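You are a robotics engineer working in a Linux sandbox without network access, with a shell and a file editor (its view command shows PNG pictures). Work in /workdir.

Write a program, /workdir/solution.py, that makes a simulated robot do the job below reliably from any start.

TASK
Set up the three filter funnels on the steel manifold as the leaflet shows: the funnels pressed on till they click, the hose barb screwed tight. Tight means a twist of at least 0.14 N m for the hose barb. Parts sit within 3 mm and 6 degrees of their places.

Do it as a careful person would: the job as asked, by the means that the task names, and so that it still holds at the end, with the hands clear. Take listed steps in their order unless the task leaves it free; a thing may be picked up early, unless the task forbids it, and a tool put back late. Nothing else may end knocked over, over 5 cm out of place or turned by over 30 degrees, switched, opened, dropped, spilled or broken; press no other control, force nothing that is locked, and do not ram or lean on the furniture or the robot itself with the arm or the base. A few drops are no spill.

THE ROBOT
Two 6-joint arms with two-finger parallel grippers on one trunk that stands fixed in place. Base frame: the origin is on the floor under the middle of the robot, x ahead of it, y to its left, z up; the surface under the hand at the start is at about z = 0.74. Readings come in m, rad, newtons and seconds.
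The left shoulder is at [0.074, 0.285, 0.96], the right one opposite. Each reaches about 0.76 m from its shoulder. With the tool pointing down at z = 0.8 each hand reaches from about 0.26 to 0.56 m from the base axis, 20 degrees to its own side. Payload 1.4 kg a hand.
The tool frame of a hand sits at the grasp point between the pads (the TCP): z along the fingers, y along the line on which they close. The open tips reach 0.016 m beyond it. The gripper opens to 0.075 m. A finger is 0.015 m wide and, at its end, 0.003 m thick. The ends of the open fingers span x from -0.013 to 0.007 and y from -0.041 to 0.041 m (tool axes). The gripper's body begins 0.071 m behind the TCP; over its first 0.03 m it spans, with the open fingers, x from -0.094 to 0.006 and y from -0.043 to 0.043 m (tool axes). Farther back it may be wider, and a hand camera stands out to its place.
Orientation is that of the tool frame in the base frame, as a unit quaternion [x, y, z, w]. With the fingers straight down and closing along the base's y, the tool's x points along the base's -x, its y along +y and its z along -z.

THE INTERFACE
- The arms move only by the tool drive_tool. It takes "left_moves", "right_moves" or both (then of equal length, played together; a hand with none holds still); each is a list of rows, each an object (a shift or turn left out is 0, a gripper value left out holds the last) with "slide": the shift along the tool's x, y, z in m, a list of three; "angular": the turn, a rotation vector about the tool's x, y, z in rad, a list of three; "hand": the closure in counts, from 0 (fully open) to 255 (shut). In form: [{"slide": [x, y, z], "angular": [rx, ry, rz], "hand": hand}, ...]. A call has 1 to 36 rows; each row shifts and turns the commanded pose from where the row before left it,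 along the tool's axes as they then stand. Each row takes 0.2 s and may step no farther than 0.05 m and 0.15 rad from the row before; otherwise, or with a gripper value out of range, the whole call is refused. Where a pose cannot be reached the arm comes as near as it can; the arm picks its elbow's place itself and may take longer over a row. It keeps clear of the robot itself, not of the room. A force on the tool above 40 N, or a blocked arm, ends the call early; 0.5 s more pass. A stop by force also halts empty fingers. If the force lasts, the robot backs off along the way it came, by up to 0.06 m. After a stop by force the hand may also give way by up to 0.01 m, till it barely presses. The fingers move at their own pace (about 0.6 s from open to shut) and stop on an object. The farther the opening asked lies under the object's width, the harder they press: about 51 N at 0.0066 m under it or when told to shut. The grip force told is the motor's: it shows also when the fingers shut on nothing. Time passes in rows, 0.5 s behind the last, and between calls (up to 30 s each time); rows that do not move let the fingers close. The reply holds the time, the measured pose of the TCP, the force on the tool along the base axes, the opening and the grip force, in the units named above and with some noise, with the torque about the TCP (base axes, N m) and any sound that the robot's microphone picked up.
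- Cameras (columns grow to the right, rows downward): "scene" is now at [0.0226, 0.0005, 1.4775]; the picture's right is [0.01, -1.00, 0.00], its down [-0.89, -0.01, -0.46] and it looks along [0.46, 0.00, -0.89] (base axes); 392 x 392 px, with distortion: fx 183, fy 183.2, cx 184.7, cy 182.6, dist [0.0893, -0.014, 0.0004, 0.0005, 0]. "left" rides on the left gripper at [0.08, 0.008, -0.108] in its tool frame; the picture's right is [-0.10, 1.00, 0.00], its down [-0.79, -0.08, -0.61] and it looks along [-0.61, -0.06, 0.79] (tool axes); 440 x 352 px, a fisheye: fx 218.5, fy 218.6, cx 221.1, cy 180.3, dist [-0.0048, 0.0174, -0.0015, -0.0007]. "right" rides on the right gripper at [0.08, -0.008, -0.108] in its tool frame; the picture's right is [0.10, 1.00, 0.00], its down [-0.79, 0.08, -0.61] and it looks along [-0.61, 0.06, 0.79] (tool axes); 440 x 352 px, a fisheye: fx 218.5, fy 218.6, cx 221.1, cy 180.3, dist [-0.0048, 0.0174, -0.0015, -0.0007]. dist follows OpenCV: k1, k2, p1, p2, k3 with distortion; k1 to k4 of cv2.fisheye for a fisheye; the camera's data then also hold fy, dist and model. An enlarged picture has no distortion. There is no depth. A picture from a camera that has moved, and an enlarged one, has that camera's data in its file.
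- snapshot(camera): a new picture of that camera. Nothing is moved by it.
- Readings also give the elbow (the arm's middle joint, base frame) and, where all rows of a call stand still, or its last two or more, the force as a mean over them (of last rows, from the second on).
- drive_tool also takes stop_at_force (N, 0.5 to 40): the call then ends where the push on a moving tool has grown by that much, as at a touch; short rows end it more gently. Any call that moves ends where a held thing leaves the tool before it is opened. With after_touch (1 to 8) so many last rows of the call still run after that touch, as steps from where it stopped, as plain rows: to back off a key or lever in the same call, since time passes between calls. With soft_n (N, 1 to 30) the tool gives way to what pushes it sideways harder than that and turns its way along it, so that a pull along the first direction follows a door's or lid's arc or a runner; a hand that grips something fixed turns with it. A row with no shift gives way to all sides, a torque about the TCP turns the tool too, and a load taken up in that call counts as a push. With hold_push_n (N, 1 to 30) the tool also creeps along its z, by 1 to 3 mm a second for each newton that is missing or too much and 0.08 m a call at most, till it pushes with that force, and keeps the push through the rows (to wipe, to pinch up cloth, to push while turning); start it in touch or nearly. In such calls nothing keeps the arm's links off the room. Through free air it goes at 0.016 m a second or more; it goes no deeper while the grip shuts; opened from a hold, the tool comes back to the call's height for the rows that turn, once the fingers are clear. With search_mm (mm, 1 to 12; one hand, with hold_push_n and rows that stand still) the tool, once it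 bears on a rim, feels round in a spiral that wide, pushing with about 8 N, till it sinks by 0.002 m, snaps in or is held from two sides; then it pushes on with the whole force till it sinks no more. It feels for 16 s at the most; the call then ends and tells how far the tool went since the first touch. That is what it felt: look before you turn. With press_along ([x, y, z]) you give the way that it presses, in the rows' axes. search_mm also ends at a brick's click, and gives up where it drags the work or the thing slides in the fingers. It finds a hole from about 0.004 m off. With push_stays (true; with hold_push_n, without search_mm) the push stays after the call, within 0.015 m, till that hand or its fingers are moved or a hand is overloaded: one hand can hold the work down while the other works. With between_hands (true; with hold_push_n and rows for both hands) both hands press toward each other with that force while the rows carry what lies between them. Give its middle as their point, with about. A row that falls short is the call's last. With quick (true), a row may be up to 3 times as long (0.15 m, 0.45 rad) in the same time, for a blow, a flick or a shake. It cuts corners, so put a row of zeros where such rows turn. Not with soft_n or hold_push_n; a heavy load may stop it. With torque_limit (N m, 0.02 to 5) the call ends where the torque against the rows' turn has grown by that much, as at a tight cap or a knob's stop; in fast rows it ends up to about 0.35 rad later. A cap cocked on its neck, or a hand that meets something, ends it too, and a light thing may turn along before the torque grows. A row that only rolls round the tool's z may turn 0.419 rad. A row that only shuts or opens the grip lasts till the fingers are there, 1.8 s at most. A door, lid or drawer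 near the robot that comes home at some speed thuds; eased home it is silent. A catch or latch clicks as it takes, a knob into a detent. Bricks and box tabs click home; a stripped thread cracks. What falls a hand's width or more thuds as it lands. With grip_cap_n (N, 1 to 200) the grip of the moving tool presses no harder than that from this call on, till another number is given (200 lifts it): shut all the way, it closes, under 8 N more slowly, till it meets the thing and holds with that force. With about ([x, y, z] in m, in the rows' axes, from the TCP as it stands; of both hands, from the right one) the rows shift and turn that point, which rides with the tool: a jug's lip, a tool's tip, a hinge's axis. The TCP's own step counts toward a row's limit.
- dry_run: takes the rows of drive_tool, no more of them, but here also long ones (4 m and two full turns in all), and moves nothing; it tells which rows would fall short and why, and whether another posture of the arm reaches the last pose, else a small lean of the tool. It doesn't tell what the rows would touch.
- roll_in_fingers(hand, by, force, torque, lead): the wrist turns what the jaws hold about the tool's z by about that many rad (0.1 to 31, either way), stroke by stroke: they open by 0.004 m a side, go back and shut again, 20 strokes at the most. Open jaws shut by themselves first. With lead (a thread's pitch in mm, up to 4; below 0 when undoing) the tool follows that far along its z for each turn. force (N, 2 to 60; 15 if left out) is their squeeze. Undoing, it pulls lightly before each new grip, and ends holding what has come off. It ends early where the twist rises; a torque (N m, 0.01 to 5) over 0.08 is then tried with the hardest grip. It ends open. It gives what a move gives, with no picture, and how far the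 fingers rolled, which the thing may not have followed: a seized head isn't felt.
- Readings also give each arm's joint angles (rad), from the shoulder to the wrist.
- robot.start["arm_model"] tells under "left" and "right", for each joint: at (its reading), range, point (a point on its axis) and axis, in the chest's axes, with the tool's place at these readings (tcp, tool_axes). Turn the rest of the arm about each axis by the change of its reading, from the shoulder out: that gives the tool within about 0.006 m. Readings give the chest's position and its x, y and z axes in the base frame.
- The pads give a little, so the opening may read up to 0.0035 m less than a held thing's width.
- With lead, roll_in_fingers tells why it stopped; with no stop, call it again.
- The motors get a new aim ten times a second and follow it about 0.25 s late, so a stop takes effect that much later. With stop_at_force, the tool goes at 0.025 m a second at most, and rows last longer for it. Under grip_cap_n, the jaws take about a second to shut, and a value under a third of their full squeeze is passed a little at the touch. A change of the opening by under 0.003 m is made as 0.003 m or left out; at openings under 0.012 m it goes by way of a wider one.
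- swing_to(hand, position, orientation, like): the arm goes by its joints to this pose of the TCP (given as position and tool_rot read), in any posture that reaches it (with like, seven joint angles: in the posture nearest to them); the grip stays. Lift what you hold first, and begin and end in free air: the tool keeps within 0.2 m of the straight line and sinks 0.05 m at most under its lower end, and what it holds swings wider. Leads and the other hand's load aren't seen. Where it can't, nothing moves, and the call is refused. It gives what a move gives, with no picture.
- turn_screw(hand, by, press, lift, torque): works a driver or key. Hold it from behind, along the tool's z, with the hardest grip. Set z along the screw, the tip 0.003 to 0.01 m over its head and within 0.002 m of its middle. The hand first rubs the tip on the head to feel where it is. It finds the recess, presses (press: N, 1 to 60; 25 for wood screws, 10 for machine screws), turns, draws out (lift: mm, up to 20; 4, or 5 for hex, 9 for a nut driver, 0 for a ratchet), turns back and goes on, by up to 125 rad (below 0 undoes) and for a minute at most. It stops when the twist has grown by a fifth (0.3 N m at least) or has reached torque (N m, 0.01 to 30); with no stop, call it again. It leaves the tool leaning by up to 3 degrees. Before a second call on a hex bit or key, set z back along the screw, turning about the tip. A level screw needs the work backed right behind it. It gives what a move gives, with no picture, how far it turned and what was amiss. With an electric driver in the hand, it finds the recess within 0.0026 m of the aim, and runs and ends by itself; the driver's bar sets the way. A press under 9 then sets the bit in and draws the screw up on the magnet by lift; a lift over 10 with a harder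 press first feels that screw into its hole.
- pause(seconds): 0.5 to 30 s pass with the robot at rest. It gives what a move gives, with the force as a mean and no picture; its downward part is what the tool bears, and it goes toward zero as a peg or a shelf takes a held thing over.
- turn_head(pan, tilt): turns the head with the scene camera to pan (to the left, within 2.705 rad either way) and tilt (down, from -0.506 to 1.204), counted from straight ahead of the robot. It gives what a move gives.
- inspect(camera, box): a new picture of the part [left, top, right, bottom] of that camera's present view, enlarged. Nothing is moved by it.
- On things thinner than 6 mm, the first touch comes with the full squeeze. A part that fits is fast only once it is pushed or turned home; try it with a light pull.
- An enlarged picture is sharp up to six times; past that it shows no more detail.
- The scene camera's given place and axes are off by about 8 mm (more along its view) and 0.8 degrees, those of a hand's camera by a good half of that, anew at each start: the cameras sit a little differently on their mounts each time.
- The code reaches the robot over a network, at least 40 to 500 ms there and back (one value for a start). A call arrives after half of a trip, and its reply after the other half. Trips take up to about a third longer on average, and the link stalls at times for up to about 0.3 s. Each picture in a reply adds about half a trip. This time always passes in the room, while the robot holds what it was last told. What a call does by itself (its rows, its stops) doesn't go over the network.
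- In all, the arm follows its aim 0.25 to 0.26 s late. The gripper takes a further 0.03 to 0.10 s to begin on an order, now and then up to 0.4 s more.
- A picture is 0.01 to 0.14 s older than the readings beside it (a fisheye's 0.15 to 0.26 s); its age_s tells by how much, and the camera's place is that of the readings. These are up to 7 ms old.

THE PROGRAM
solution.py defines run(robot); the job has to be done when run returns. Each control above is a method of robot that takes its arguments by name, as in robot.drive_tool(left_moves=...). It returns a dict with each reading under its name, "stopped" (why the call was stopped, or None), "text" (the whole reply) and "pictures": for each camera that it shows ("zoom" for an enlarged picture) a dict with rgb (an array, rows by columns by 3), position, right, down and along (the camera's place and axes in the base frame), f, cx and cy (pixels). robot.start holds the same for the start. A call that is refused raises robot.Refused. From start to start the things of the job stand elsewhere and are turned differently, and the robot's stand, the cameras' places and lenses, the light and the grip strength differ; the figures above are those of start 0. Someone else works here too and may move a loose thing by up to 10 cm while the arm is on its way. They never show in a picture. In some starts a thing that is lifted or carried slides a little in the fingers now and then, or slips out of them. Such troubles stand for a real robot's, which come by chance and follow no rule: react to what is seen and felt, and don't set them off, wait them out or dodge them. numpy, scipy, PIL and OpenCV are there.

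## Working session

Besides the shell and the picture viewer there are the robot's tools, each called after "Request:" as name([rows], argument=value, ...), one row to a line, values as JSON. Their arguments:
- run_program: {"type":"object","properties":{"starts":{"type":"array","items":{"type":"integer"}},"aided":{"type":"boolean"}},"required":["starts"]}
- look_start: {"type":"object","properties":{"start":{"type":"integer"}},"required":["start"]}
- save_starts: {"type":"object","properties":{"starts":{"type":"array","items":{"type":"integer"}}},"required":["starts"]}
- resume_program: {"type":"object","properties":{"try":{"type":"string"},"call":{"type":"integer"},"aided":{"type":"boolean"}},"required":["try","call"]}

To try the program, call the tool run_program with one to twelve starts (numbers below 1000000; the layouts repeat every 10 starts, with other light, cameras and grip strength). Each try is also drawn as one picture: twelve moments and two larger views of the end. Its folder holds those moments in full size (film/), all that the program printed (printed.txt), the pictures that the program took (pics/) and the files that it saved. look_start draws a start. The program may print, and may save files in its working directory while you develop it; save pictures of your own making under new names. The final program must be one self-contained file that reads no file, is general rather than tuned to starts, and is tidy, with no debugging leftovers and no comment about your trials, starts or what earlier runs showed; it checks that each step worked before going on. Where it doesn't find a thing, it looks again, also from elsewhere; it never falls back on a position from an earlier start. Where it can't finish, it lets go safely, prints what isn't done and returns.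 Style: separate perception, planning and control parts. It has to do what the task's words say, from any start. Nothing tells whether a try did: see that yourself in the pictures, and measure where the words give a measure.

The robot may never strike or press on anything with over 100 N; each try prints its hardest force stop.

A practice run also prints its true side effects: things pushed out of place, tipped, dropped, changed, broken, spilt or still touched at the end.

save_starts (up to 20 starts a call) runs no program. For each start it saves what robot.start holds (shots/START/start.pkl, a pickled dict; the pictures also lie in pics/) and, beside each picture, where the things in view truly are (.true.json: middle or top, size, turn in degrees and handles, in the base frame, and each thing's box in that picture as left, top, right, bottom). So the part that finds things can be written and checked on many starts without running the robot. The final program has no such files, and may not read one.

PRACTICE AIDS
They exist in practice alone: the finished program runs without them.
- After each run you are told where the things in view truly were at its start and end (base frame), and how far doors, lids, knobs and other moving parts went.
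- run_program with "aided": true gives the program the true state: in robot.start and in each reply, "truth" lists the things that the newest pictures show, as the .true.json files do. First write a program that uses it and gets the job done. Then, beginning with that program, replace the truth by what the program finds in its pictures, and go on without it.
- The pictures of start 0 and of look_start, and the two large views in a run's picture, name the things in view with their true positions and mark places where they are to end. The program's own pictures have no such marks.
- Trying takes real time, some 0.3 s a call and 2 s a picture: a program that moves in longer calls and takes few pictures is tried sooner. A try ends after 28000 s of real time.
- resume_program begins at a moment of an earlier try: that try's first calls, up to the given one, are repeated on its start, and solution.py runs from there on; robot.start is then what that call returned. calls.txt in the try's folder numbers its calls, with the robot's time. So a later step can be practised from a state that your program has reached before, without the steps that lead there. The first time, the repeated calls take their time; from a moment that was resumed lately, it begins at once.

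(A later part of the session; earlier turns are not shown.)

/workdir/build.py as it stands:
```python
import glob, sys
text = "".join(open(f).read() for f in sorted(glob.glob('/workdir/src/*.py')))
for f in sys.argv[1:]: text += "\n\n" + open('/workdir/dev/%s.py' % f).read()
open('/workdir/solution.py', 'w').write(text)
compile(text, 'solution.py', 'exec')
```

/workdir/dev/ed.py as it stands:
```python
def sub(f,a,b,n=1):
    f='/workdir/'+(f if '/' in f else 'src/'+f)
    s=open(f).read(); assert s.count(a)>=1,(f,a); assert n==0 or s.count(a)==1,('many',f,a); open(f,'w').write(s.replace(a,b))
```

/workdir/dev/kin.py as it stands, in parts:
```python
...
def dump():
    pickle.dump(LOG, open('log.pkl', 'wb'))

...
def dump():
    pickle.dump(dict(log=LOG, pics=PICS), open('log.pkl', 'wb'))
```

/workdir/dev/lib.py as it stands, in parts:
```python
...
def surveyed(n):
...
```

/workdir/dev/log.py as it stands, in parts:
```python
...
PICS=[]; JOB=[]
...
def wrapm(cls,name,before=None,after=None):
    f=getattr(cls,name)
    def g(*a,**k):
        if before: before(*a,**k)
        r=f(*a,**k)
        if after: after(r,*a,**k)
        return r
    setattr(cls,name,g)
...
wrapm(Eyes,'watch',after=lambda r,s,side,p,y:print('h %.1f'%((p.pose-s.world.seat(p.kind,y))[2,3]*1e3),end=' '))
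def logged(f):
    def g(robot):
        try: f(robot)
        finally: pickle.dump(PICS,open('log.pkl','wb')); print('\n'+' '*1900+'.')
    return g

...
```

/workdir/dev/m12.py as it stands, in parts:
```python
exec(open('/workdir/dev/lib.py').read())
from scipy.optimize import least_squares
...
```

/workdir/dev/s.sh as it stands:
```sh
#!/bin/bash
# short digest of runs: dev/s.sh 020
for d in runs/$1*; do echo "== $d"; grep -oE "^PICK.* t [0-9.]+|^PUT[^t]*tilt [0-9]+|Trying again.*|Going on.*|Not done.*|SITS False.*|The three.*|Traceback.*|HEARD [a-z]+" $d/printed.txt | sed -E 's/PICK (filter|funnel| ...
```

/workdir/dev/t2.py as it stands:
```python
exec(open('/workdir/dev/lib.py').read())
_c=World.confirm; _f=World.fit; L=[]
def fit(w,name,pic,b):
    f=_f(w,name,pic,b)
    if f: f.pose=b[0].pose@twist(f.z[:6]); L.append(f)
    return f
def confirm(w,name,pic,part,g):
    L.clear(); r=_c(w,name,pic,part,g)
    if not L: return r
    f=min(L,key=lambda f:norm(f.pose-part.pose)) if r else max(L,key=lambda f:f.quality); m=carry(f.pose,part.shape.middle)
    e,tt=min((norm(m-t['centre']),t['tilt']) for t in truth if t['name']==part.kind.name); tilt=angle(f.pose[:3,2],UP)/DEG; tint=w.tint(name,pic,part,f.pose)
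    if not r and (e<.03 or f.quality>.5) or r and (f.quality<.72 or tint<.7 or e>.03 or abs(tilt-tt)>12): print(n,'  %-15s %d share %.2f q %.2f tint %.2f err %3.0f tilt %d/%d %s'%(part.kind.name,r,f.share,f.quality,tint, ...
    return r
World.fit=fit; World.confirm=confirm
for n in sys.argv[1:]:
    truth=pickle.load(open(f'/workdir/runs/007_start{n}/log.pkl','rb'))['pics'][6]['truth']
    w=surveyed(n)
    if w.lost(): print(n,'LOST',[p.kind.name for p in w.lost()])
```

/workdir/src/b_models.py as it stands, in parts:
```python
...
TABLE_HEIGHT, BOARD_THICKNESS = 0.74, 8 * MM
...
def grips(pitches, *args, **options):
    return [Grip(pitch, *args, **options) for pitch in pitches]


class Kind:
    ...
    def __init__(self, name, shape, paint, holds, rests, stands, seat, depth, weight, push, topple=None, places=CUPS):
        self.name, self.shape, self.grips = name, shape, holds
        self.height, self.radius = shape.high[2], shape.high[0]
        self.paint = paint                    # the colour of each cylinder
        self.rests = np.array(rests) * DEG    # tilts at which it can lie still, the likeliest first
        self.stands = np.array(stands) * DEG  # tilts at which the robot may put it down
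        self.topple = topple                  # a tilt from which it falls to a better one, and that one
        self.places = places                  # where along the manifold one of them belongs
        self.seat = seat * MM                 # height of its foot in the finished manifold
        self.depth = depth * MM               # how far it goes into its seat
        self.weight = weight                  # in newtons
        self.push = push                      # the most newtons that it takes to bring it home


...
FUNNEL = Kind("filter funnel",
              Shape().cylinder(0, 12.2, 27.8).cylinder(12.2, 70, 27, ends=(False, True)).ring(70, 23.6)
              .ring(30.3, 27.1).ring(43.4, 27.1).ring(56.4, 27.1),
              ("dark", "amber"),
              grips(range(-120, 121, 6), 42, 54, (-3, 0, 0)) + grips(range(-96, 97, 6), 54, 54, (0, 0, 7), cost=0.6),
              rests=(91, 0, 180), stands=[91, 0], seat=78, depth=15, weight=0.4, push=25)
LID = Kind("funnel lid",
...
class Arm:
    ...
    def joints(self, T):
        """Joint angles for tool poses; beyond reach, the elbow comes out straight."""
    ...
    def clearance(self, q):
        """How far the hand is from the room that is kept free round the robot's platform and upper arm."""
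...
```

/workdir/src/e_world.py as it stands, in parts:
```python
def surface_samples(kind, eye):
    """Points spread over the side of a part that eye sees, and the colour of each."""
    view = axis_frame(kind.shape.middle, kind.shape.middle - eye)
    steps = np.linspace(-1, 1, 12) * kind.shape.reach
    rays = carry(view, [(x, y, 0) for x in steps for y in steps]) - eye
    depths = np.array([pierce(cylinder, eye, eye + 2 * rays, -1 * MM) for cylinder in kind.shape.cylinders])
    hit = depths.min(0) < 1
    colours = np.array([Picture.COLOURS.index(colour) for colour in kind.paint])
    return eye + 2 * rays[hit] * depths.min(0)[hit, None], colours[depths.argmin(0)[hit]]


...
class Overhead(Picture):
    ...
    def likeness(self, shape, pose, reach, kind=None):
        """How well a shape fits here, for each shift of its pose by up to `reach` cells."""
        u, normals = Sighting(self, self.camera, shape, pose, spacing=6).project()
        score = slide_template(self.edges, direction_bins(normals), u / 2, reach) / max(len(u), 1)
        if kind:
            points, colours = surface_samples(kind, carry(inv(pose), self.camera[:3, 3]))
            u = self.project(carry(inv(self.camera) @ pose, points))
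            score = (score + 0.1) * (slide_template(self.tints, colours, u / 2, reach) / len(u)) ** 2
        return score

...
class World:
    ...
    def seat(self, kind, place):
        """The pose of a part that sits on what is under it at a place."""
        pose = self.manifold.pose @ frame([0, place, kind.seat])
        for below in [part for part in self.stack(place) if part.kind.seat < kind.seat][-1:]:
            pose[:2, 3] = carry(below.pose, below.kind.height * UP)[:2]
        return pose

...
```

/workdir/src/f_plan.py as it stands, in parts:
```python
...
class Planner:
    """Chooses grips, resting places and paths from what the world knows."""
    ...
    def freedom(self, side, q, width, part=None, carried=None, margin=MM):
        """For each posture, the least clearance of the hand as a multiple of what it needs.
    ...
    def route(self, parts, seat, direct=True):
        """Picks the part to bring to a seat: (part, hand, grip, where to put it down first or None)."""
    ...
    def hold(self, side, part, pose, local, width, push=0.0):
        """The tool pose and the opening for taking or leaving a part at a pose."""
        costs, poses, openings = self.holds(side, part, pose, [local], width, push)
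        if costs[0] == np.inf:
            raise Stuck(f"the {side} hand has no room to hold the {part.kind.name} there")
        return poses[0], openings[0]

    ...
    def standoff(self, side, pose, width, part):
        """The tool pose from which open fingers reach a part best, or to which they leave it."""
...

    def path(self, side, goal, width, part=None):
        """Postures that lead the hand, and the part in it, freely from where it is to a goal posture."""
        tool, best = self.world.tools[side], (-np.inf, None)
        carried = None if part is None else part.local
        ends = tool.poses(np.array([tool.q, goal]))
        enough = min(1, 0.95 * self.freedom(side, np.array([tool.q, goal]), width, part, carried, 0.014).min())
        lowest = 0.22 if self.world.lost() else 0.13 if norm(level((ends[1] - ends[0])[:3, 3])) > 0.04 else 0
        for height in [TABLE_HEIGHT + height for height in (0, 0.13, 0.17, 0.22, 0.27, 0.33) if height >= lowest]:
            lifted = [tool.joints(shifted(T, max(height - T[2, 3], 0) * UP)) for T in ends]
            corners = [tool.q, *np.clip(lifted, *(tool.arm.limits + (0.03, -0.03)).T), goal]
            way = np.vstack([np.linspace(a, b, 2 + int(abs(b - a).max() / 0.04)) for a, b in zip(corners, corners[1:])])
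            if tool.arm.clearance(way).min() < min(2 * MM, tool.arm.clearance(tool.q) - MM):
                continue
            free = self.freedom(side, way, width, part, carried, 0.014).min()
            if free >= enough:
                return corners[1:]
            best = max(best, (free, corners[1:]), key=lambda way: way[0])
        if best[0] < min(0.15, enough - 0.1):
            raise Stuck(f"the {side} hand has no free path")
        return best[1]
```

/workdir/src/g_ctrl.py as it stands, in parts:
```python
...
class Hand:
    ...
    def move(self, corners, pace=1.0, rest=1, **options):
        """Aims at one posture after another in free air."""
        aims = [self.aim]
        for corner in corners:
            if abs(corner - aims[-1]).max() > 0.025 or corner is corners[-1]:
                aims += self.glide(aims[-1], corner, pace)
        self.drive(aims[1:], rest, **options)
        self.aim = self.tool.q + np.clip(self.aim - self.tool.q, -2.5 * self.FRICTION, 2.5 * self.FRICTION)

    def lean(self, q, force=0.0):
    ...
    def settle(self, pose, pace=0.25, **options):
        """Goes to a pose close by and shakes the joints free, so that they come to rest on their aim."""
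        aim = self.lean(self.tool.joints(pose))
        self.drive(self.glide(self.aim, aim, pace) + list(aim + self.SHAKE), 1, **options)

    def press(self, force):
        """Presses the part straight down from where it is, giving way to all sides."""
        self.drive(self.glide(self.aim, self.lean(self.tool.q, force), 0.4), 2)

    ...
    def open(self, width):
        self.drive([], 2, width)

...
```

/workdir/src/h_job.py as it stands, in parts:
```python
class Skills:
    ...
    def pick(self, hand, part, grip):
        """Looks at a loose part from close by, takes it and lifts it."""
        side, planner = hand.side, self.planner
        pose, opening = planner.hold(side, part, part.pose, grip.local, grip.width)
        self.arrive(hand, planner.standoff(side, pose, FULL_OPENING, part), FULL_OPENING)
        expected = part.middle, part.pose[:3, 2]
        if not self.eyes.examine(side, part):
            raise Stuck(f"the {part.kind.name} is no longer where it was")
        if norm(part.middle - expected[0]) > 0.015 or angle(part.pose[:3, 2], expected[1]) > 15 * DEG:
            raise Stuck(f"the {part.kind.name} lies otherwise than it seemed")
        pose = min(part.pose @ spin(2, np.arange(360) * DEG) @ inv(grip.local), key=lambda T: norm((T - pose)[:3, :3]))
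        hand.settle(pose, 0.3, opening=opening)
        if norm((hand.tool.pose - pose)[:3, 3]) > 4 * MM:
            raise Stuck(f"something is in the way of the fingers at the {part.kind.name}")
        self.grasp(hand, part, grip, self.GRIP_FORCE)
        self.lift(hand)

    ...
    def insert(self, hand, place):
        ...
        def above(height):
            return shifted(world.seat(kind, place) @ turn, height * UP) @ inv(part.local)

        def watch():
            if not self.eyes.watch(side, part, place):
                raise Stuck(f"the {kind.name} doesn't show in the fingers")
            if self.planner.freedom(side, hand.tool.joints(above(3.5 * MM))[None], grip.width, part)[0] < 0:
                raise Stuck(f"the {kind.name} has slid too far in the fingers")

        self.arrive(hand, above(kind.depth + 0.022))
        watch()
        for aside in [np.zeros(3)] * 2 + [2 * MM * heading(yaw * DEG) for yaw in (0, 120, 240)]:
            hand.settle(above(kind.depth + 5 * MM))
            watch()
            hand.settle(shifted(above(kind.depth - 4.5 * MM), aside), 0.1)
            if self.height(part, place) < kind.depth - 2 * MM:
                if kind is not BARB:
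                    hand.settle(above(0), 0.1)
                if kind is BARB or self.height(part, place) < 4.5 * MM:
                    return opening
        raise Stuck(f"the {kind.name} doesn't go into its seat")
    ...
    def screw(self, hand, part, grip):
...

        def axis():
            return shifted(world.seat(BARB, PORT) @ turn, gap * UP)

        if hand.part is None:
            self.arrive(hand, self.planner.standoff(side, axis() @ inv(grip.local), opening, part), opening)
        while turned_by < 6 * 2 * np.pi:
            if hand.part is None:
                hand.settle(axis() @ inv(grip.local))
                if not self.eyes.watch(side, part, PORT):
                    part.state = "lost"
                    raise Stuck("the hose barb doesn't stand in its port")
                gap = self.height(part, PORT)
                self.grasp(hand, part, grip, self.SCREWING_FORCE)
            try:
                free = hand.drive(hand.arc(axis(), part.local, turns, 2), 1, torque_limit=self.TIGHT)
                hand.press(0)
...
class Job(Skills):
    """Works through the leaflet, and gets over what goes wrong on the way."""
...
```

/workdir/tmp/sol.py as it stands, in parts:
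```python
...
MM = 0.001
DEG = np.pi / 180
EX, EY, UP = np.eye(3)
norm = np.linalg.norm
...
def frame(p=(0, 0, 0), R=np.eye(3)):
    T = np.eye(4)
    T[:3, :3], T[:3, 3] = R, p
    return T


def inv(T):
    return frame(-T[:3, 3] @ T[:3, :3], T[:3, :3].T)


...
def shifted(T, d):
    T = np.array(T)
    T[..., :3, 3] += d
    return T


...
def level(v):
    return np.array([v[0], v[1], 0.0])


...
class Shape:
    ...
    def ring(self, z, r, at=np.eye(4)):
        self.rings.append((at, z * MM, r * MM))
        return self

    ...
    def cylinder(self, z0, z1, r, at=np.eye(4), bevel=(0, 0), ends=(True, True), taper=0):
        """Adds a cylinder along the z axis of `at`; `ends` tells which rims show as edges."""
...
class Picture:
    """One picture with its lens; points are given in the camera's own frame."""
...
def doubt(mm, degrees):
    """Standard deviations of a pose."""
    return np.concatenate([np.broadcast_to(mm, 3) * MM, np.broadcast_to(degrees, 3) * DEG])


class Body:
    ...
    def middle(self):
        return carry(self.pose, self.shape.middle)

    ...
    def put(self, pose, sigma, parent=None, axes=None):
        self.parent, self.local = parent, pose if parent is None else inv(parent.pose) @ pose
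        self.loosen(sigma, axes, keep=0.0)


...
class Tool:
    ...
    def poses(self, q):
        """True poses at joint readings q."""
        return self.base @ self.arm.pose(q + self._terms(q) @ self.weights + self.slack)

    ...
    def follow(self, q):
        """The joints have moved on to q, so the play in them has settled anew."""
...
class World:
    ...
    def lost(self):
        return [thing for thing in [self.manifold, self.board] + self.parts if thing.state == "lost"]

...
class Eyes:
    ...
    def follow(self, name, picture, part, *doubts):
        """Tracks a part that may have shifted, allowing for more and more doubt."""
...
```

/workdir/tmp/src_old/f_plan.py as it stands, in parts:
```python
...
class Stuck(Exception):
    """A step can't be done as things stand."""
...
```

View /workdir/tmp/a.png

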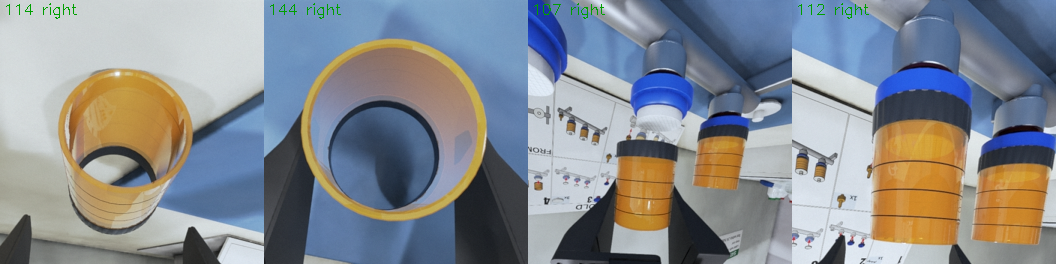

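```bash
cd /workdir && python3 - <<'EOF'
exec(open('dev/ed.py').read())
sub('b_models.py','''.cylinder(12.2, 70, 27, ends=(False, True)).ring(70, 23.6)
''','''.cylinder(12.2, 70, 27, ends=(False, True)).cylinder(-0.1, 70.1, 23.6)
''')
sub('b_models.py','("dark", "amber"),','("dark", "amber", None),')
sub('b_models.py','# the colour of each cylinder','# the colour of each cylinder; none for a bore')
sub('b_models.py','seat=78, depth=15','seat=78, depth=8')
sub('e_world.py','''    hit = depths.min(0) < 1
    colours = np.array([Picture.COLOURS.index(colour) for colour in kind.paint])
    return eye + 2 * rays[hit] * depths.min(0)[hit, None], colours[depths.argmin(0)[hit]]
''','''    colours = np.array([Picture.COLOURS.index(colour) if colour else -1 for colour in kind.paint])[depths.argmin(0)]
    hit = (depths.min(0) < 1) & (colours >= 0)
    return eye + 2 * rays[hit] * depths.min(0)[hit, None], colours[hit]
''')
sub('e_world.py','u / 2, reach) / len(u)) ** 2','u / 2, reach) / max(len(u), 1)) ** 2')
sub('g_ctrl.py','''        self.aim = self.tool.q + np.clip(self.aim - self.tool.q, -2.5 * self.FRICTION, 2.5 * self.FRICTION)
''','')
sub('g_ctrl.py','''    def press(self, force):''','''    def hover(self, pose, **options):
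        """Settles in free air. What the joints then still miss is learnt as an error of the aim."""
        for _ in range(2):
            self.settle(pose, **options)
            self.aim = self.aim + 0.5 * np.clip(self.tool.q - self.tool.joints(pose), -2 * self.FRICTION, 2 * self.FRICTION)
            if norm((self.tool.pose - pose)[:3, 3]) < 2 * MM:
                break

    def press(self, force):''')
sub('h_job.py','hand.settle(pose, 0.3, opening=opening)','hand.hover(pose, opening=opening)')
sub('h_job.py','hand.settle(above(kind.depth + 5 * MM))','hand.hover(above(kind.depth + 5 * MM))')
sub('h_job.py','hand.settle(axis() @ inv(grip.local))','hand.hover(axis() @ inv(grip.local))')
sub('h_job.py','above(kind.depth + 0.022)','above(0.038)')
sub('dev/log.py','''def logged(f):''','''import io
SNAPS=[]
def snap(tag):
    job=JOB[0]; names={id(v):('g',k) for k,v in globals().items() if isinstance(v,(Kind,Shape)) or isinstance(v,type) and v.__module__==Job.__module__}
    for k in ('BASE','SUPPORT','FUNNEL','LID','BARB'):
        names[id(globals()[k].shape)]=('g',k+'.shape')
        for i,g in enumerate(globals()[k].grips): names[id(g)]=('g',k+'.grips[%d]'%i)
    names[id(job.eyes.robot)]=('g','None'); names[id(job.troubles)]=('g','None')
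    for h in job.hands.values(): names[id(h.reply)]=('g','None')
    for l in job.world.lenses.values(): names[id(l.rgb)]=('g','None')
    if hasattr(job.world,'last'): names[id(job.world.last)]=('g','None')
    class Pk(pickle.Pickler):
        def persistent_id(s,o): return names.get(id(o))
    b=io.BytesIO(); Pk(b).dump(job); SNAPS.append((tag,len(PICS),b.getvalue())); print(' <snap %d>'%(len(SNAPS)-1),end=' ')
wrapm(Job,'recover',before=lambda s:snap('recover'))
wrapm(Job,'step',before=lambda s:snap('step'))
def logged(f):''')
sub('dev/log.py',"pickle.dump(PICS,open('log.pkl','wb'));","pickle.dump(PICS,open('log.pkl','wb')); pickle.dump(SNAPS,open('snaps.pkl','wb'));")
open('dev/lib.py','a').write('''
import io
def rundir(r): return glob.glob('/workdir/runs/%s*'%r)[0]
def snaps(r): return pickle.load(open(rundir(r)+'/snaps.pkl','rb'))
def unsnap(s):
    class U(pickle.Unpickler):
        def persistent_load(s,p): return eval(p[1])
    return U(io.BytesIO(s[2])).load()
def pics(r): return pickle.load(open(rundir(r)+'/log.pkl','rb'))
def topic(d): return Picture(dict(d,rgb=cv2.imdecode(d["rgb"],1),position=[0,0,0],right=EX,down=EY,along=UP))
''')
EOF
cat > dev/t5.py <<'EOF'
exec(open('/workdir/dev/lib.py').read())
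P=pics('020_start0'); d=P[72]; w=surveyed(0); pl=Planner(w)
things=w.things()
for t,(n,s,T) in zip(things,d['things']): t.put(T,doubt(1,1)); t.state=s
for s,(T,wd) in d['tools'].items(): w.tools[s].follow(w.tools[s].joints(T))
tool=w.tools['right']; print(tool.q,tool.pose[:3,3])
part,side,grip,stage=pl.route([p for p in w.parts if p.kind is FUNNEL and p.state=='loose' and p.middle[2]<.8],w.seat(FUNNEL,0))
pose,op=pl.hold(side,part,part.pose,grip.local,grip.width); goal=tool.joints(pl.standoff(side,pose,.075,part)); print(goal,grip.pitch/DEG)
ends=tool.poses(np.array([tool.q,goal]))
for height in TABLE_HEIGHT+np.array((0.13, 0.17, 0.22, 0.27, 0.33)):
    lifted = [tool.joints(shifted(T, max(height - T[2, 3], 0) * UP)) for T in ends]
    corners = [tool.q, *np.clip(lifted, *(tool.arm.limits + (0.03, -0.03)).T), goal]
    way = np.vstack([np.linspace(a, b, 2 + int(abs(b - a).max() / 0.04)) for a, b in zip(corners, corners[1:])])
    c=tool.arm.clearance(way); print(height,c.min(),way[c.argmin()],c.argmin(),len(c),pl.freedom(side,way,.075,margin=.014).min())
print(tool.arm.limits)
EOF
OMP_NUM_THREADS=1 python3 dev/t5.py
```

```text
[1.   0.83 1.06 0.28 0.79 0.43] [0.47 0.15 0.91]
[-0.52  0.99  0.97  1.34 -0.51  1.27] 59.99999999999999
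0.87 0.13839545812346307 [1.   0.83 1.06 0.28 0.79 0.43] 1 47 -2.1304558573393964
0.91 0.13839455221749328 [1.   0.83 1.05 0.29 0.79 0.43] 1 51 -2.1905614130187687
0.96 0.1383093162904149 [1.   0.77 0.94 0.45 0.79 0.43] 5 58 -2.574316470893946
1.01 0.13809616576296876 [1.   0.76 0.76 0.64 0.79 0.43] 9 70 -3.9533387539055114
1.07 0.1376537955224907 [1.   0.84 0.39 0.94 0.79 0.43] 17 78 -3.5252014669345733
[[-1.57  1.25]
 [-1.54  2.06]
 [ 0.2   2.81]
 [-1.3   1.78]
 [-1.54  1.54]
 [-2.06  2.06]]
```

```bash
cd /workdir && python3 - <<'EOF'
s=open('src/f_plan.py').read()
i=s.index('    def path(self')
s=s[:i]+'''    def ways(self, tool, goal):
        """Chains of postures from a hand's present one to a goal: ever higher, and bent round in the middle."""
        ends = tool.poses(np.array([tool.q, goal]))
        far = norm(level((ends[1] - ends[0])[:3, 3])) > 0.04
        lowest = 0.22 if self.world.lost() else 0.13 if far else 0

        def posture(pose):
            return np.clip(tool.joints(pose), *(tool.arm.limits + (0.03, -0.03)).T)

        for height in [TABLE_HEIGHT + height for height in (0, 0.13, 0.17, 0.22, 0.27, 0.33) if height >= lowest]:
            lifted = np.array([shifted(T, max(height - T[2, 3], 0) * UP) for T in ends])
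            first, last = posture(lifted)
            yield [tool.q, first, last, goal]
            for bend in (0, -0.06, 0.06) if far else ():
                middle = frame(lifted[:, :3, 3].mean(0) + bend * EX, tool.poses((first + last) / 2)[:3, :3])
                yield [tool.q, first, posture(middle), last, goal]

    def path(self, side, goal, width, part=None):
        """Postures that lead the hand, and the part in it, freely from where it is to a goal posture."""
        tool, best = self.world.tools[side], (-np.inf, None)
        carried = None if part is None else part.local
        enough = min(1, 0.95 * self.freedom(side, np.array([tool.q, goal]), width, part, carried, 0.014).min())
        for corners in self.ways(tool, goal):
            way = np.vstack([np.linspace(a, b, 2 + int(abs(b - a).max() / 0.04)) for a, b in zip(corners, corners[1:])])
            if tool.arm.clearance(way).min() > min(2 * MM, tool.arm.clearance(tool.q) - MM):
                free = self.freedom(side, way, width, part, carried, 0.014).min()
                if free >= enough:
                    return corners[1:]
                best = max(best, (free, corners[1:]), key=lambda way: way[0])
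        if best[0] < min(0.15, enough - 0.1):
            raise Stuck(f"the {side} hand has no free path")
        return best[1]
'''
open('src/f_plan.py','w').write(s)
EOF
cat >> dev/t5.py <<'EOF'
t=time.time(); print(np.array(pl.path(side,goal,.075)),time.time()-t)
EOF
OMP_NUM_THREADS=1 python3 dev/t5.py | tail -4; OMP_NUM_THREADS=1 python3 dev/t2.py 2 3 | tail -5 | cut -c1-300; python3 build.py log
```

```text
[[ 1.    0.77  0.94  0.45  0.79  0.43]
 [ 0.37  0.4   1.2   1.1   0.2   0.97]
 [-0.52  0.88  0.58  1.75 -0.51  1.27]
 [-0.52  0.99  0.97  1.34 -0.51  1.27]] 0.09323740005493164
2   filter support  0 share 0.37 q 0.95 tint 0.94 err 228 tilt 0/0 
2   filter support  0 share 0.38 q 0.95 tint 0.93 err 212 tilt 179/0 
2   filter support  0 share 0.40 q 0.91 tint 0.93 err 240 tilt 179/0 
2   filter support  1 share 1.00 q 0.68 tint 1.00 err   6 tilt 0/0 
```

Request:
run_program(starts=[1,7])

```text
start 1: the program ran to its end; ended at 2506 s after 1098 calls; force stops 0; side effects: none; picture: runs/021_start1/film.png
truly, at the start (base frame, m): filter base middle [0.492, -0.313, 0.769], turned -90.0 degrees; filter support middle [0.305, 0.011, 0.758], turned -116.0 degrees; funnel lid middle [0.492, 0.175, 0.76], turned -90.0 degrees; filter base middle [0.384, -0.353, 0.769], turned -103.0 degrees; filter support middle [0.263, -0.13, 0.757], turned -89.0 degrees; funnel lid middle [0.399, 0.175, 0.76], turned -90.0 degrees; filter base middle [0.284, -0.288, 0.769], turned 99.0 degrees; filter support middle [0.32, -0.212, 0.757], turned 44.0 degrees; funnel lid middle [0.291, 0.2, 0.76], turned -36.0 degrees; filter funnel middle [0.482, -0.463, 0.773], turned -91.0 degrees; filter funnel middle [0.389, -0.503, 0.768], turned -151.0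 degrees; filter funnel middle [0.306, -0.405, 0.783], turned -90.0 degrees; hose barb middle [0.512, 0.27, 0.761], turned -147.0 degrees; blue work board middle [0.427, -0.07, 0.75], turned -90.0 degrees; steel manifold middle [0.477, -0.07, 0.778], turned -90.0 degrees
truly, at the end (base frame, m): filter base middle [0.462, -0.059, 0.811], turned -69.0 degrees; funnel lid middle [0.461, -0.059, 0.901], turned -128.0 degrees; filter base middle [0.476, 0.041, 0.811], turned -68.0 degrees; funnel lid middle [0.447, -0.158, 0.901], turned -172.0 degrees; filter base middle [0.448, -0.158, 0.811], turned 53.0 degrees; funnel lid middle [0.476, 0.041, 0.901], turned 1.0 degrees; filter funnel middle [0.462, -0.059, 0.86], turned -144.0 degrees; filter funnel middle [0.448, -0.158, 0.86], turned -136.0 degrees; filter funnel middle [0.476, 0.041, 0.86], turned -22.0 degrees; hose barb middle [0.438, -0.229, 0.816], turned -103.0 degrees
 place.
 <snap 43>  <snap 44> Trying again: no way was found to bring a funnel lid to its place.
 <snap 45>  <snap 46> Trying again: no way was found to bring a funnel lid to its place.
 <snap 47>  <snap 48> Trying again: no way was found to bring a funnel lid to its place.
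 <snap 49>  <snap 50> Trying again: no way was found to bring a funnel lid to its place.
 <snap 51>  <snap 52> Trying again: no way was found to bring a funnel lid to its place.
 <snap 53>  <snap 54> Trying again: no way was found to bring a funnel lid to its place.
 <snap 55> Not done: 1 of 3 x funnel lid not in place.

                                                                                                                                                                                                                                                                                                                                                                                                                                                                                                                                                                                                                                                                                                                                                                                                                                                                                                                                                                                                                                                                                                                                                                                                                                                                                                                                                                                                                                                                                                                                                                                                                                                                                                                                                                                                                                                                                                                                                                            .

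start 7: the program ran to its end; ended at 63 s after 50 calls; force stops 0; side effects: none; picture: runs/021_start7/film.png
truly, at the start (base frame, m): filter base middle [0.724, -0.267, 0.769], turned 157.0 degrees; filter support middle [0.512, 0.101, 0.757], turned 162.0 degrees; funnel lid middle [0.673, 0.209, 0.76], turned 15.0 degrees; filter base middle [0.453, -0.268, 0.769], turned 45.0 degrees; filter support middle [0.419, 0.138, 0.757], turned -90.0 degrees; funnel lid middle [0.461, 0.311, 0.76], turned -91.0 degrees; filter base middle [0.482, -0.05, 0.769], turned -51.0 degrees; filter support middle [0.403, -0.085, 0.75], turned -43.0 degrees; funnel lid middle [0.403, 0.052, 0.758], turned -112.0 degrees; filter funnel middle [0.573, -0.328, 0.776], turned -2.0 degrees; filter funnel middle [0.567, -0.49, 0.768], turned -112.0 degrees; filter funnel middle [0.427, -0.413, 0.773], turned -33.0 degrees; hose barb middle [0.588, 0.33, 0.761], turned 160.0 degrees; blue work board middle [0.577, -0.02, 0.75], turned -90.0 degrees; steel manifold middle [0.627, -0.02, 0.778], turned -90.0 degrees
truly, at the end (base frame, m): filter base middle [0.724, -0.267, 0.769], turned 157.0 degrees; filter support middle [0.512, 0.101, 0.757], turned 162.0 degrees; funnel lid middle [0.673, 0.209, 0.76], turned 15.0 degrees; filter base middle [0.453, -0.268, 0.769], turned 45.0 degrees; filter support middle [0.419, 0.138, 0.757], turned -90.0 degrees; funnel lid middle [0.461, 0.311, 0.76], turned -91.0 degrees; filter base middle [0.482, -0.05, 0.769], turned -51.0 degrees; filter support middle [0.403, -0.085, 0.75], turned -43.0 degrees; funnel lid middle [0.403, 0.052, 0.758], turned -112.0 degrees; filter funnel middle [0.573, -0.328,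 0.776], turned -2.0 degrees; filter funnel middle [0.567, -0.49, 0.768], turned -112.0 degrees; filter funnel middle [0.427, -0.413, 0.773], turned -33.0 degrees; hose barb middle [0.588, 0.33, 0.761], turned 160.0 degrees
pproached as far as the arm can: row 4 (row 4: joint 4 at its end (1 is at the shoulder); short by 0.025 m and 0.105 rad).
 <snap 23> Going on, though the left arm stopped short: left hand out of reach, approached as far as the arm can: row 2 (row 2: joint 4 at its end (1 is at the shoulder); short by 0.015 m and 0.0 rad).
Not done: 3 of 3 x filter base not in place.
Not done: 3 of 3 x filter support not in place.
Not done: 3 of 3 x filter funnel not in place.
Not done: 3 of 3 x funnel lid not in place.
Not done: 1 of 1 x hose barb not in place.
Not done: the hose barb isn't screwed tight.

                                                                                                                                                                                                                                                                                                                                                                                                                                                                                                                                                                                                                                                                                                                                                                                                                                                                                                                                                                                                                                                                                                                                                                                                                                                                                                                                                                                                                                                                                                                                                                                                                                          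                                                                                                                                                                                                                                                                                                                                  .
```

```bash
cd /workdir; dev/s.sh 021 1800; grep -n "snap 1>" -B12 -A3 runs/021_start7/printed.txt | cut -c1-250
```

```text
== runs/021_start1
 base right 30 | t 44.8 | base right 20 | t 75.9 | base right 10 | t 109.4 | support right 30 | t 142.3 | support right 15 | t 172.3 | support left 35 | t 211.3 !!: the filter support lies otherwise than it seemed. | support right 20 | t 222.4 !!: the filter support lies otherwise than it seemed. | support right 30 | t 239.7 | funnel right 30 | t 273.4 snap | funnel right 60 | t 322.4 !!: the right camera doesn't show things where they were. | funnel right 60 | t 338.7 !!: the right camera doesn't show things where they were. | funnel right 66 | t 351.4 !!: the right camera doesn't show things where they were. | funnel right 84 | t 364.6 !!: the right camera doesn't show things where they were. | funnel right 66 | t 376.1 !!: the right camera doesn't show things where they were. | funnel right 60 | t 388.8 !!: the right camera doesn't show things where they were. | funnel right -42 | t 402.0 !!: the right camera doesn't show things where they were. | funnel right 84 | t 444.7 snap | funnel right 66 | t 534.2 snap | lid right 30 | t 611.3 | lid left 35 | t 646.5 | lid left 20 | t 687.6 | barb left -48 | t 720.4 PUT | tilt 90 | barb right 60 | t 764.1 !!: the hose barb doesn't get tight. !!: the hose barb doesn't get tight. !!: the hose barb doesn't get tight. SITS False | [-0.1 | 0.2] !!: a lid has come off its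 funnel. | lid left 35 | t 2479.0 !!: the funnel lid is no longer where it was. !!: no way was found to bring a funnel lid to its place. !!: no way was found to bring a funnel lid to its place. !!: no way was found to bring a funnel lid to its place. !!: no way was found to bring a funnel lid to its place. !!: no way was found to bring a funnel lid to its place. !!: no way was found to bring a funnel lid to its place. !!: no way was found to bring a funnel lid to i

== runs/021_start7
!!: the left arm stopped short: left hand out of reach, approached as far as the arm can: row 20 (row 20: joint 4 at its end (1 is at the shoulder); short by 0.025 m and 0.105 rad). Going on, though the left arm stopped short: left hand out of reach, approached as far as the arm can: row 2 (row 2: joint 4 at its end (1 is at the shoulder); short by 0.014 m and 0.0 rad). !!: the left arm stopped short: left hand out of reach, approached as far as the arm can: row 6 (row 6: joint 4 at its end (1 is at the shoulder); short by 0.017 m and 0.07 rad). Going on, though the left arm stopped short: left hand out of reach, approached as far as the arm can: row 2 (row 2: joint 4 at its end (1 is at the shoulder); short by 0.014 m and 0.0 rad). !!: the left arm stopped short: left hand out of reach, approached as far as the arm can: row 6 (row 6: joint 4 at its end (1 is at the shoulder); short by 0.025 m and 0.105 rad). Going on, though the left arm stopped short: left hand out of reach, approached as far as the arm can: row 2 (row 2: joint 4 at its end (1 is at the shoulder); short by 0.014 m and 0.0 rad). !!: the left arm stopped short: left hand out of reach, approached as far as the arm can: row 4 (row 4: joint 4 at its end (1 is at the shoulder); short by 0.023 m and 0.087 rad). Going on, though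 the left arm stopped short: left hand out of reach, approached as far as the arm can: row 2 (row 2: joint 4 at its end (1 is at the shoulder); short by 0.014 m and 0.0 rad). !!: the left arm stopped short: left hand out of reach, approached as far as the arm can: row 6 (row 6: joint 4 at its end (1 is at the shoulder); short by 0.025 m and 0.105 rad). Going on, though the left arm stopped short: left hand out of reach, approached as far as the arm can: row 2 (row 2: joint 4 at its end

14-      confirm 2 funnel lid True q0.96 s0 t1.00 [398.1  43.9 758.8] tilt 18 
15-      confirm 6 funnel lid True q0.96 s0 t1.00 [457.4 302.8 760.5] tilt 1 
16-      confirm 7 filter funnel True q0.83 s3 t0.96 [ 562.6 -499.6  767.0] tilt 92 
17-      confirm 4 filter funnel True q0.91 s0 t0.98 [ 569.0 -337.2  775.1] tilt 91 
18-      confirm 8 filter funnel True q0.82 s5 t0.94 [ 426.2 -428.0  765.0] tilt 98 
19-      confirm 2 filter base True q0.96 s0 t0.98 [477.6 -59.3 769.6] tilt 1 
20-      confirm 4 filter base True q0.97 s0 t1.00 [ 448.1 -277.4  769.7] tilt 0 
21-      confirm 3 filter base True q0.93 s0 t0.97 [ 719.4 -277.0  769.8] tilt 1 
22-      confirm 6 filter support True q0.98 s0 t1.00 [414.6 129.4 757.4] tilt 0 
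23-      confirm 6 filter support True q0.93 s0 t1.00 [507.6  92.2 757.6] tilt 0 
24-      confirm 2 filter support True q0.92 s0 t1.00 [398.3 -93.8 749.4] tilt 0 
25-      confirm 9 hose barb True q0.73 s0 t1.00 [583.9 321.6 760.6] tilt 91 Trying again: the left arm stopped short: left hand out of reach, approached as far as the arm can: row 20 (row 20: joint 4 at its end (1 is at the shoulder); short by 0.025
26: <snap 1> Going on, though the left arm stopped short: left hand out of reach, approached as far as the arm can: row 2 (row 2: joint 4 at its end (1 is at the shoulder); short by 0.014 m and 0.0 rad).
27- <snap 2> Trying again: the left arm stopped short: left hand out of reach, approached as far as the arm can: row 6 (row 6: joint 4 at its end (1 is at the shoulder); short by 0.017 m and 0.07 rad).
28- <snap 3> Going on, though the left arm stopped short: left hand out of reach, approached as far as the arm can: row 2 (row 2: joint 4 at its end (1 is at the shoulder); short by 0.014 m and 0.0 rad).
29- <snap 4> Trying again: the left arm stopped short: left hand out of reach, approached as far as the arm can: row 6 (row 6: joint 4 at its end (1 is at the shoulder); short by 0.025 m and 0.105 rad).
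```

```bash
cd /workdir && grep -c STROKE runs/021_start1/printed.txt; awk '/PICK hose barb/{f=1} f' runs/021_start1/printed.txt | grep -E "STROKE|PICK|Trying|INSERT| h [-0-9]" | sed -E 's/^ +//; s/pic [0-9]+ right//; s/off .*tilt [^]]*\]//' | cut -c1-170 | head -100
```

```text
100
PICK hose barb left pitch -48 [509.8 281.9 761.2] t 720.4 
PICK hose barb right pitch 60 [ 355.7 -227.7  762.3] t 764.1 
INSERT -0.17200000000000001 
 | fold q0.60 s4 | barb q0.62 s0 t1.00 [ 1.0 -0.0  0.4] [-0.1 -0.4] | barb q0.64 s0 t1.00 [1.9 0.0 0.5] [-0.0 -1.0] h 34.7 
 | fold q0.78 s12 [-0.2  0.9  1.3] [0.0 0.1] | barb q0.69 s1 t1.00 [-2.2  0.1 -0.2] [0.1 1.9] h 13.2 
STROKE None M 0.02  0 F [-5.4 -1.6  6.1] w24.9 [ 6  7 10 15 23  4] 
 | fold q0.80 s4 [-0.4  1.2  0.8] [-0.0  0.0] | barb q0.69 s1 t1.00 h 4.5 
STROKE None M 0.01  0 F [-3.0 -1.1  4.6] w24.6 [ 5  5 12 18 20 12] 
 | fold q0.77 s2 | barb q0.70 s2 t1.00 h 4.1 
STROKE None M 0.06  0 F [-1.9  0.1  3.9] w24.8 [ 3  5  9 23 17  5] 
 | fold q0.80 s1 | barb q0.73 s3 t1.00 h 3.6 
STROKE None M 0.02  0 F [-0.5  0.9  4.3] w24.8 [ 6  5  9 21 22 10] 
 | fold q0.79 s3 [-1.1  1.2  0.2] [-0.0 -0.0] | barb q0.73 s2 t1.00 h 3.2 
STROKE None M 0.06  0 F [1.8 1.2 0.4] w24.6 [ 2  3  9 26 12 10] 
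 | fold q0.79 s1 | barb q0.74 s2 t1.00 h 3.0 
STROKE None M 0.04  0 F [-5.5 -0.1  3.7] w24.8 [ 3  5  8 24 14  3] 
 | fold q0.78 s2 | barb q0.75 s2 t1.00 h 2.5 
STROKE None M 0.06  0 F [-0.9  0.4  1.3] w24.8 [ 5  9  7 20 18  8] 
 | fold q0.82 s1 | barb q0.71 s2 t1.00 h 2.4 
STROKE None M 0.02  0 F [-2.7  0.5  4.2] w24.8 [ 4  7 10 18 18 11] 
 | fold q0.81 s1 | barb q0.74 s2 t1.00 h 1.9 
STROKE None M 0.03  0 F [0.3 0.3 2.0] w24.8 [ 1  6  6 24  9  4] 
 | fold q0.84 s0 | barb q0.73 s2 t1.00 h 1.7 
STROKE None M 0.03  0 F [-3.0 -1.9  4.1] w24.8 [ 1  7 11 16  8  3] 
 | fold q0.80 s1 | barb q0.72 s3 t1.00 h 1.4 
STROKE None M 0.06  0 F [-1.9 -0.4  4.4] w24.8 [-3  7  6 25  5  2] 
 | fold q0.80 s0 | barb q0.76 s4 t1.00 h 1.0 
STROKE None M 0.07  0 F [1.6 0.3 1.0] w24.6 [ 2  8  7 20 14  7] 
 | fold q0.77 s1 | barb q0.76 s3 t1.00 h 0.5 
STROKE None M 0.01  0 F [-0.1  0.5  0.4] w24.8 [ 2 10  7 17 12  4] 
 | fold q0.81 s2 | barb q0.78 s2 t1.00 h 0.3 
STROKE None M 0.01  0 F [-0.2  0.5  2.1] w24.8 [ 1  6  1 34 11  8] 
 | fold q0.79 s1 | barb q0.78 s2 t1.00 h 0.0 
STROKE None M 0.19  0 F [ 3.0  0.2 -0.2] w24.8 [ 2  5  7 29 21 19] 
 | fold q0.73 s1 | barb q0.70 s7 t1.00 [-0.8  0.7 -0.0] [-0.2 -0.7] h -0.0 
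STROKE None M 0.44  0 F [ 1.4 -0.6 -0.1] w24.9 [ 2  4 13 21 34 33] 
 | fold q0.60 s1 | barb q0.30 s0 t0.88 | barb q0.73 s1 t1.00 [-1.2  4.8 -0.3] [ 0.2 -1.8] h -0.3 
STROKE None M 0.32  0 F [ 1.0 -0.6  0.6] w24.8 [ 5  3 14 17 32 30] 
 | fold q0.62 s1 | barb q0.33 s1 t0.83 | barb q0.74 s1 t1.00 [-1.1  3.6  0.1] [ 0.2 -1.9] h -0.2 
STROKE None M 0.23  0 F [-0.8 -0.3  1.0] w24.8 [ 7  3 11 26 35 30] 
 | fold q0.70 s3 [-1.3  0.7  0.4] [0.0 0.1] | barb q0.73 s8 t1.00 [-0.7  1.0  0.0] [-0.2 -0.5] h -0.2 
STROKE None M 0.20  0 F [ 0.6  0.0 -1.4] w24.8 [ 7  2 10 30 34 27] 
 | fold q0.70 s2 [-1.1  0.5  0.1] [-0.0  0.1] | barb q0.58 s6 t1.00 [-0.3  1.0  0.1] [-0.2 -0.3] | barb q0.74 s0 t1.00 [-1.3  1.4  0.0] [ 0.2 -2.2] h -0.1 
STROKE None M 0.34  0 F [ 1.6 -1.2  2.6] w24.8 [ 5  5 14 16 29 29] 
 | fold q0.69 s1 | barb q0.73 s5 t1.00 h -0.1 
STROKE None M 0.29  0 F [ 2.7 -0.2  0.2] w24.8 [ 0  4 14 22 16 20] 
 | fold q0.77 s1 | barb q0.77 s1 t1.00 h -0.3 
STROKE None M 0.25  0 F [ 1.7 -0.2  0.1] w24.8 [ 4  0 14 30 28 25] 
 | fold q0.75 s2 | barb q0.78 s2 t1.00 h -0.4 
STROKE None M 0.25  0 F [1.2 0.1 1.5] w24.8 [ 0  1 11 29 23 17] 
 | fold q0.75 s2 | barb q0.77 s3 t1.00 h -0.3 
STROKE None M 0.40  0 F [ 1.0 -1.6  1.4] w24.8 [ 5  5 12 17 36 31] 
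 | fold q0.61 s1 | barb q0.32 s1 t0.83 | barb q0.73 s1 t1.00 [0.9 4.3 0.0] [ 0.0 -1.3] h -0.3 
STROKE None M 0.33  0 F [-0.1 -1.6 -0.1] w24.8 [-1  8  7 22 18 16] 
 | fold q0.67 s4 [-0.9  0.4  0.4] [0.0 0.1] | barb q0.69 s13 t1.00 [-0.1  1.6 -0.1] [-0.2 -0.4] h -0.4 
STROKE None M 0.21  0 F [ 1.4 -0.6  0.0] w24.8 [ 2  2 15 25 22 19] 
 | fold q0.73 s3 | barb q0.79 s2 t1.00 h -0.4 
STROKE None M 0.21  0 F [ 2.0  0.4 -0.4] w24.8 [ 3  0 15 26 29 23] 
 | fold q0.77 s1 | barb q0.71 s1 t1.00 h -0.4 
STROKE None M 0.23  0 F [2.3 0.0 0.3] w24.8 [ 3  2  8 31 26 20] 
 | fold q0.70 s2 [-1.2  0.6  0.1] [-0.0  0.1] | barb q0.64 s8 t1.00 [-0.3  1.1  0.2] [-0.1 -0.4] | barb q0.70 s0 t1.00 [-1.0  1.4  0.2] [ 0.2 -2.0] h -0.2 
STROKE None M 0.25  0 F [ 0.5 -0.2  1.2] w24.8 [ 6  4 10 26 31 23] 
press  0 F [ 0.2  0.2 -0.3] w24.8 [  1  -3  -1 -12  -4  -2] Trying again: the hose barb doesn't get tight.
 | fold q0.74 s7 [-1.0  0.6  0.6] [ 0.0 -0.0] | barb q0.74 s3 t1.00 h -0.1 
STROKE None M 0.24  0 F [ 0.5 -0.7  0.5] w24.8 [ 3  2  9 31 26 21] 
 | fold q0.67 s1 | barb q0.33 s2 t0.82 | barb q0.74 s1 t1.00 [-0.8  3.7 -0.1] [ 0.1 -1.3] h -0.3 
STROKE None M 0.50  0 F [ 1.4 -1.7  0.0] w25.0 [ 2 -1  9 35 32 38] 
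 | fold q0.59 s1 | barb q0.31 s1 t0.88 | barb q0.78 s1 t1.00 [-0.5  4.5  0.1] [ 0.4 -2.3] h -0.2 
STROKE None M 0.61  0 F [-1.1 -1.7  2.3] w24.9 [10  0 13 22 53 45] 
 | fold q0.68 s2 | barb q0.59 s26 t1.00 [-0.2  2.3  0.1] [-0.3 -0.4] | barb q0.75 s1 t1.00 [-1.4  2.6 -0.0] [ 0.1 -1.9] h -0.2 
STROKE None M 0.36  0 F [-0.6 -0.2  1.5] w24.8 [ 3  6  4 30 22 20] 
 | fold q0.70 s2 | barb q0.65 s9 t1.00 [-0.3  1.2 -0.0] [-0.1 -0.4] | barb q0.73 s0 t1.00 [-1.2  1.5 -0.1] [ 0.2 -2.1] h -0.2 
STROKE None M 0.25  0 F [ 0.4 -1.0  1.5] w24.8 [ 4  3  7 31 25 21] 
 | fold q0.71 s1 | barb q0.76 s5 t1.00 h -0.2 
STROKE None M 0.24  0 F [ 1.2 -0.3  1.1] w24.8 [ 3 -3 10 42 24 17] 
 | fold q0.80 s1 | barb q0.76 s2 t1.00 h -0.3 
STROKE None M 0.79  0 F [ 0.0 -2.2  2.9] w25.0 [ 5 -6 16 35 40 40] 
 | fold q0.67 s2 | barb q0.68 s17 t1.00 [-0.2  1.8  0.0] [-0.3 -0.4] h -0.3 
STROKE None M 0.34  0 F [ 1.1 -0.4  0.5] w24.8 [ 3 -2 10 40 28 26] 
 | fold q0.65 s1 | barb q0.60 s25 t1.00 [-0.0  2.2  0.2] [-0.3 -0.4] | barb q0.73 s0 t1.00 [-0.7  2.6  0.2] [ 0.0 -1.3] h -0.1 
STROKE None M 0.28  0 F [ 1.2 -0.8  0.9] w24.8 [ 2  4  9 28 17 18] 
 | fold q0.69 s2 | barb q0.76 s2 t1.00 h -0.3 
STROKE None M 0.22  0 F [ 1.4 -0.8  1.5] w24.8 [ 5 -5 13 39 26 28] 
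 | fold q0.78 s2 [ 0.8 -0.7  0.1] [-0.0 -0.0] | barb q0.77 s1 t1.00 h -0.3 
STROKE None M 0.36  0 F [0.7 0.8 0.1] w24.8 [ 6 -4 11 40 32 20] 
 | fold q0.80 s1 | barb q0.77 s1 t1.00 h -0.3 
STROKE None M 0.18  0 F [2.2 0.0 0.3] w24.8 [ 5  1 10 33 29 22] 
 | fold q0.68 s1 | barb q0.72 s4 t1.00 h -0.3 
STROKE None M 0.25  0 F [ 0.6 -1.3 -0.2] w24.8 [ 2  2 13 27 23 21] 
 | fold q0.70 s1 [-0.9  0.5 -0.1] [-0.0 -0.0] | barb q0.66 s9 t1.00 [-0.4  1.1  0.2] [-0.2 -0.5] | barb q0.69 s0 t1.00 [-1.1  1.4  0.1] [ 0.1 -1.3] h -0.1 
STROKE None M 0.76  0 F [-0.8 -3.5  2.4] w25.0 [ 7  4  9 27 39 45] 
 | fold q0.63 s3 [-1.4  0.9 -0.1] [-0.0  0.1] | barb q0.65 s23 t1.00 [-0.2  2.3  0.1] [-0.4 -0.5] | barb q0.77 s0 t1.00 [-0.6  2.6 -0.0] [ 0.1 -2.3] h -0.2 
STROKE None M 0.32  0 F [ 1.5 -0.8  2.3] w24.8 [ 4 10 13  8 22 21] 
 | fold q0.73 s5 [-1.8  0.5 -0.1] [-0.0 -0.0] | barb q0.77 s2 t1.00 h -0.2 
STROKE None M 0.23  0 F [ 1.6 -0.3 -0.7] w24.8 [ 8 -1 14 29 34 26] 
 | fold q0.75 s2 [-0.9  0.8  0.3] [0.0 0.1] | barb q0.72 s1 t1.00 h -0.3 
STROKE None M 0.22  0 F [ 2.1 -0.5  0.4] w24.8 [ 4 -2 14 32 26 21] 
 | fold q0.70 s1 | barb q0.64 s13 t1.00 [-0.3  1.5  0.1] [-0.3 -0.4] | barb q0.71 s0 t1.00 [-1.0  1.8 -0.0] [ 0.0 -2.0] h -0.3 
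STROKE None M 0.25  0 F [ 1.5 -0.2  0.7] w24.8 [ 1  2  9 30 17 20] 
 | fold q0.73 s0 | barb q0.73 s1 t1.00 h -0.3 
```

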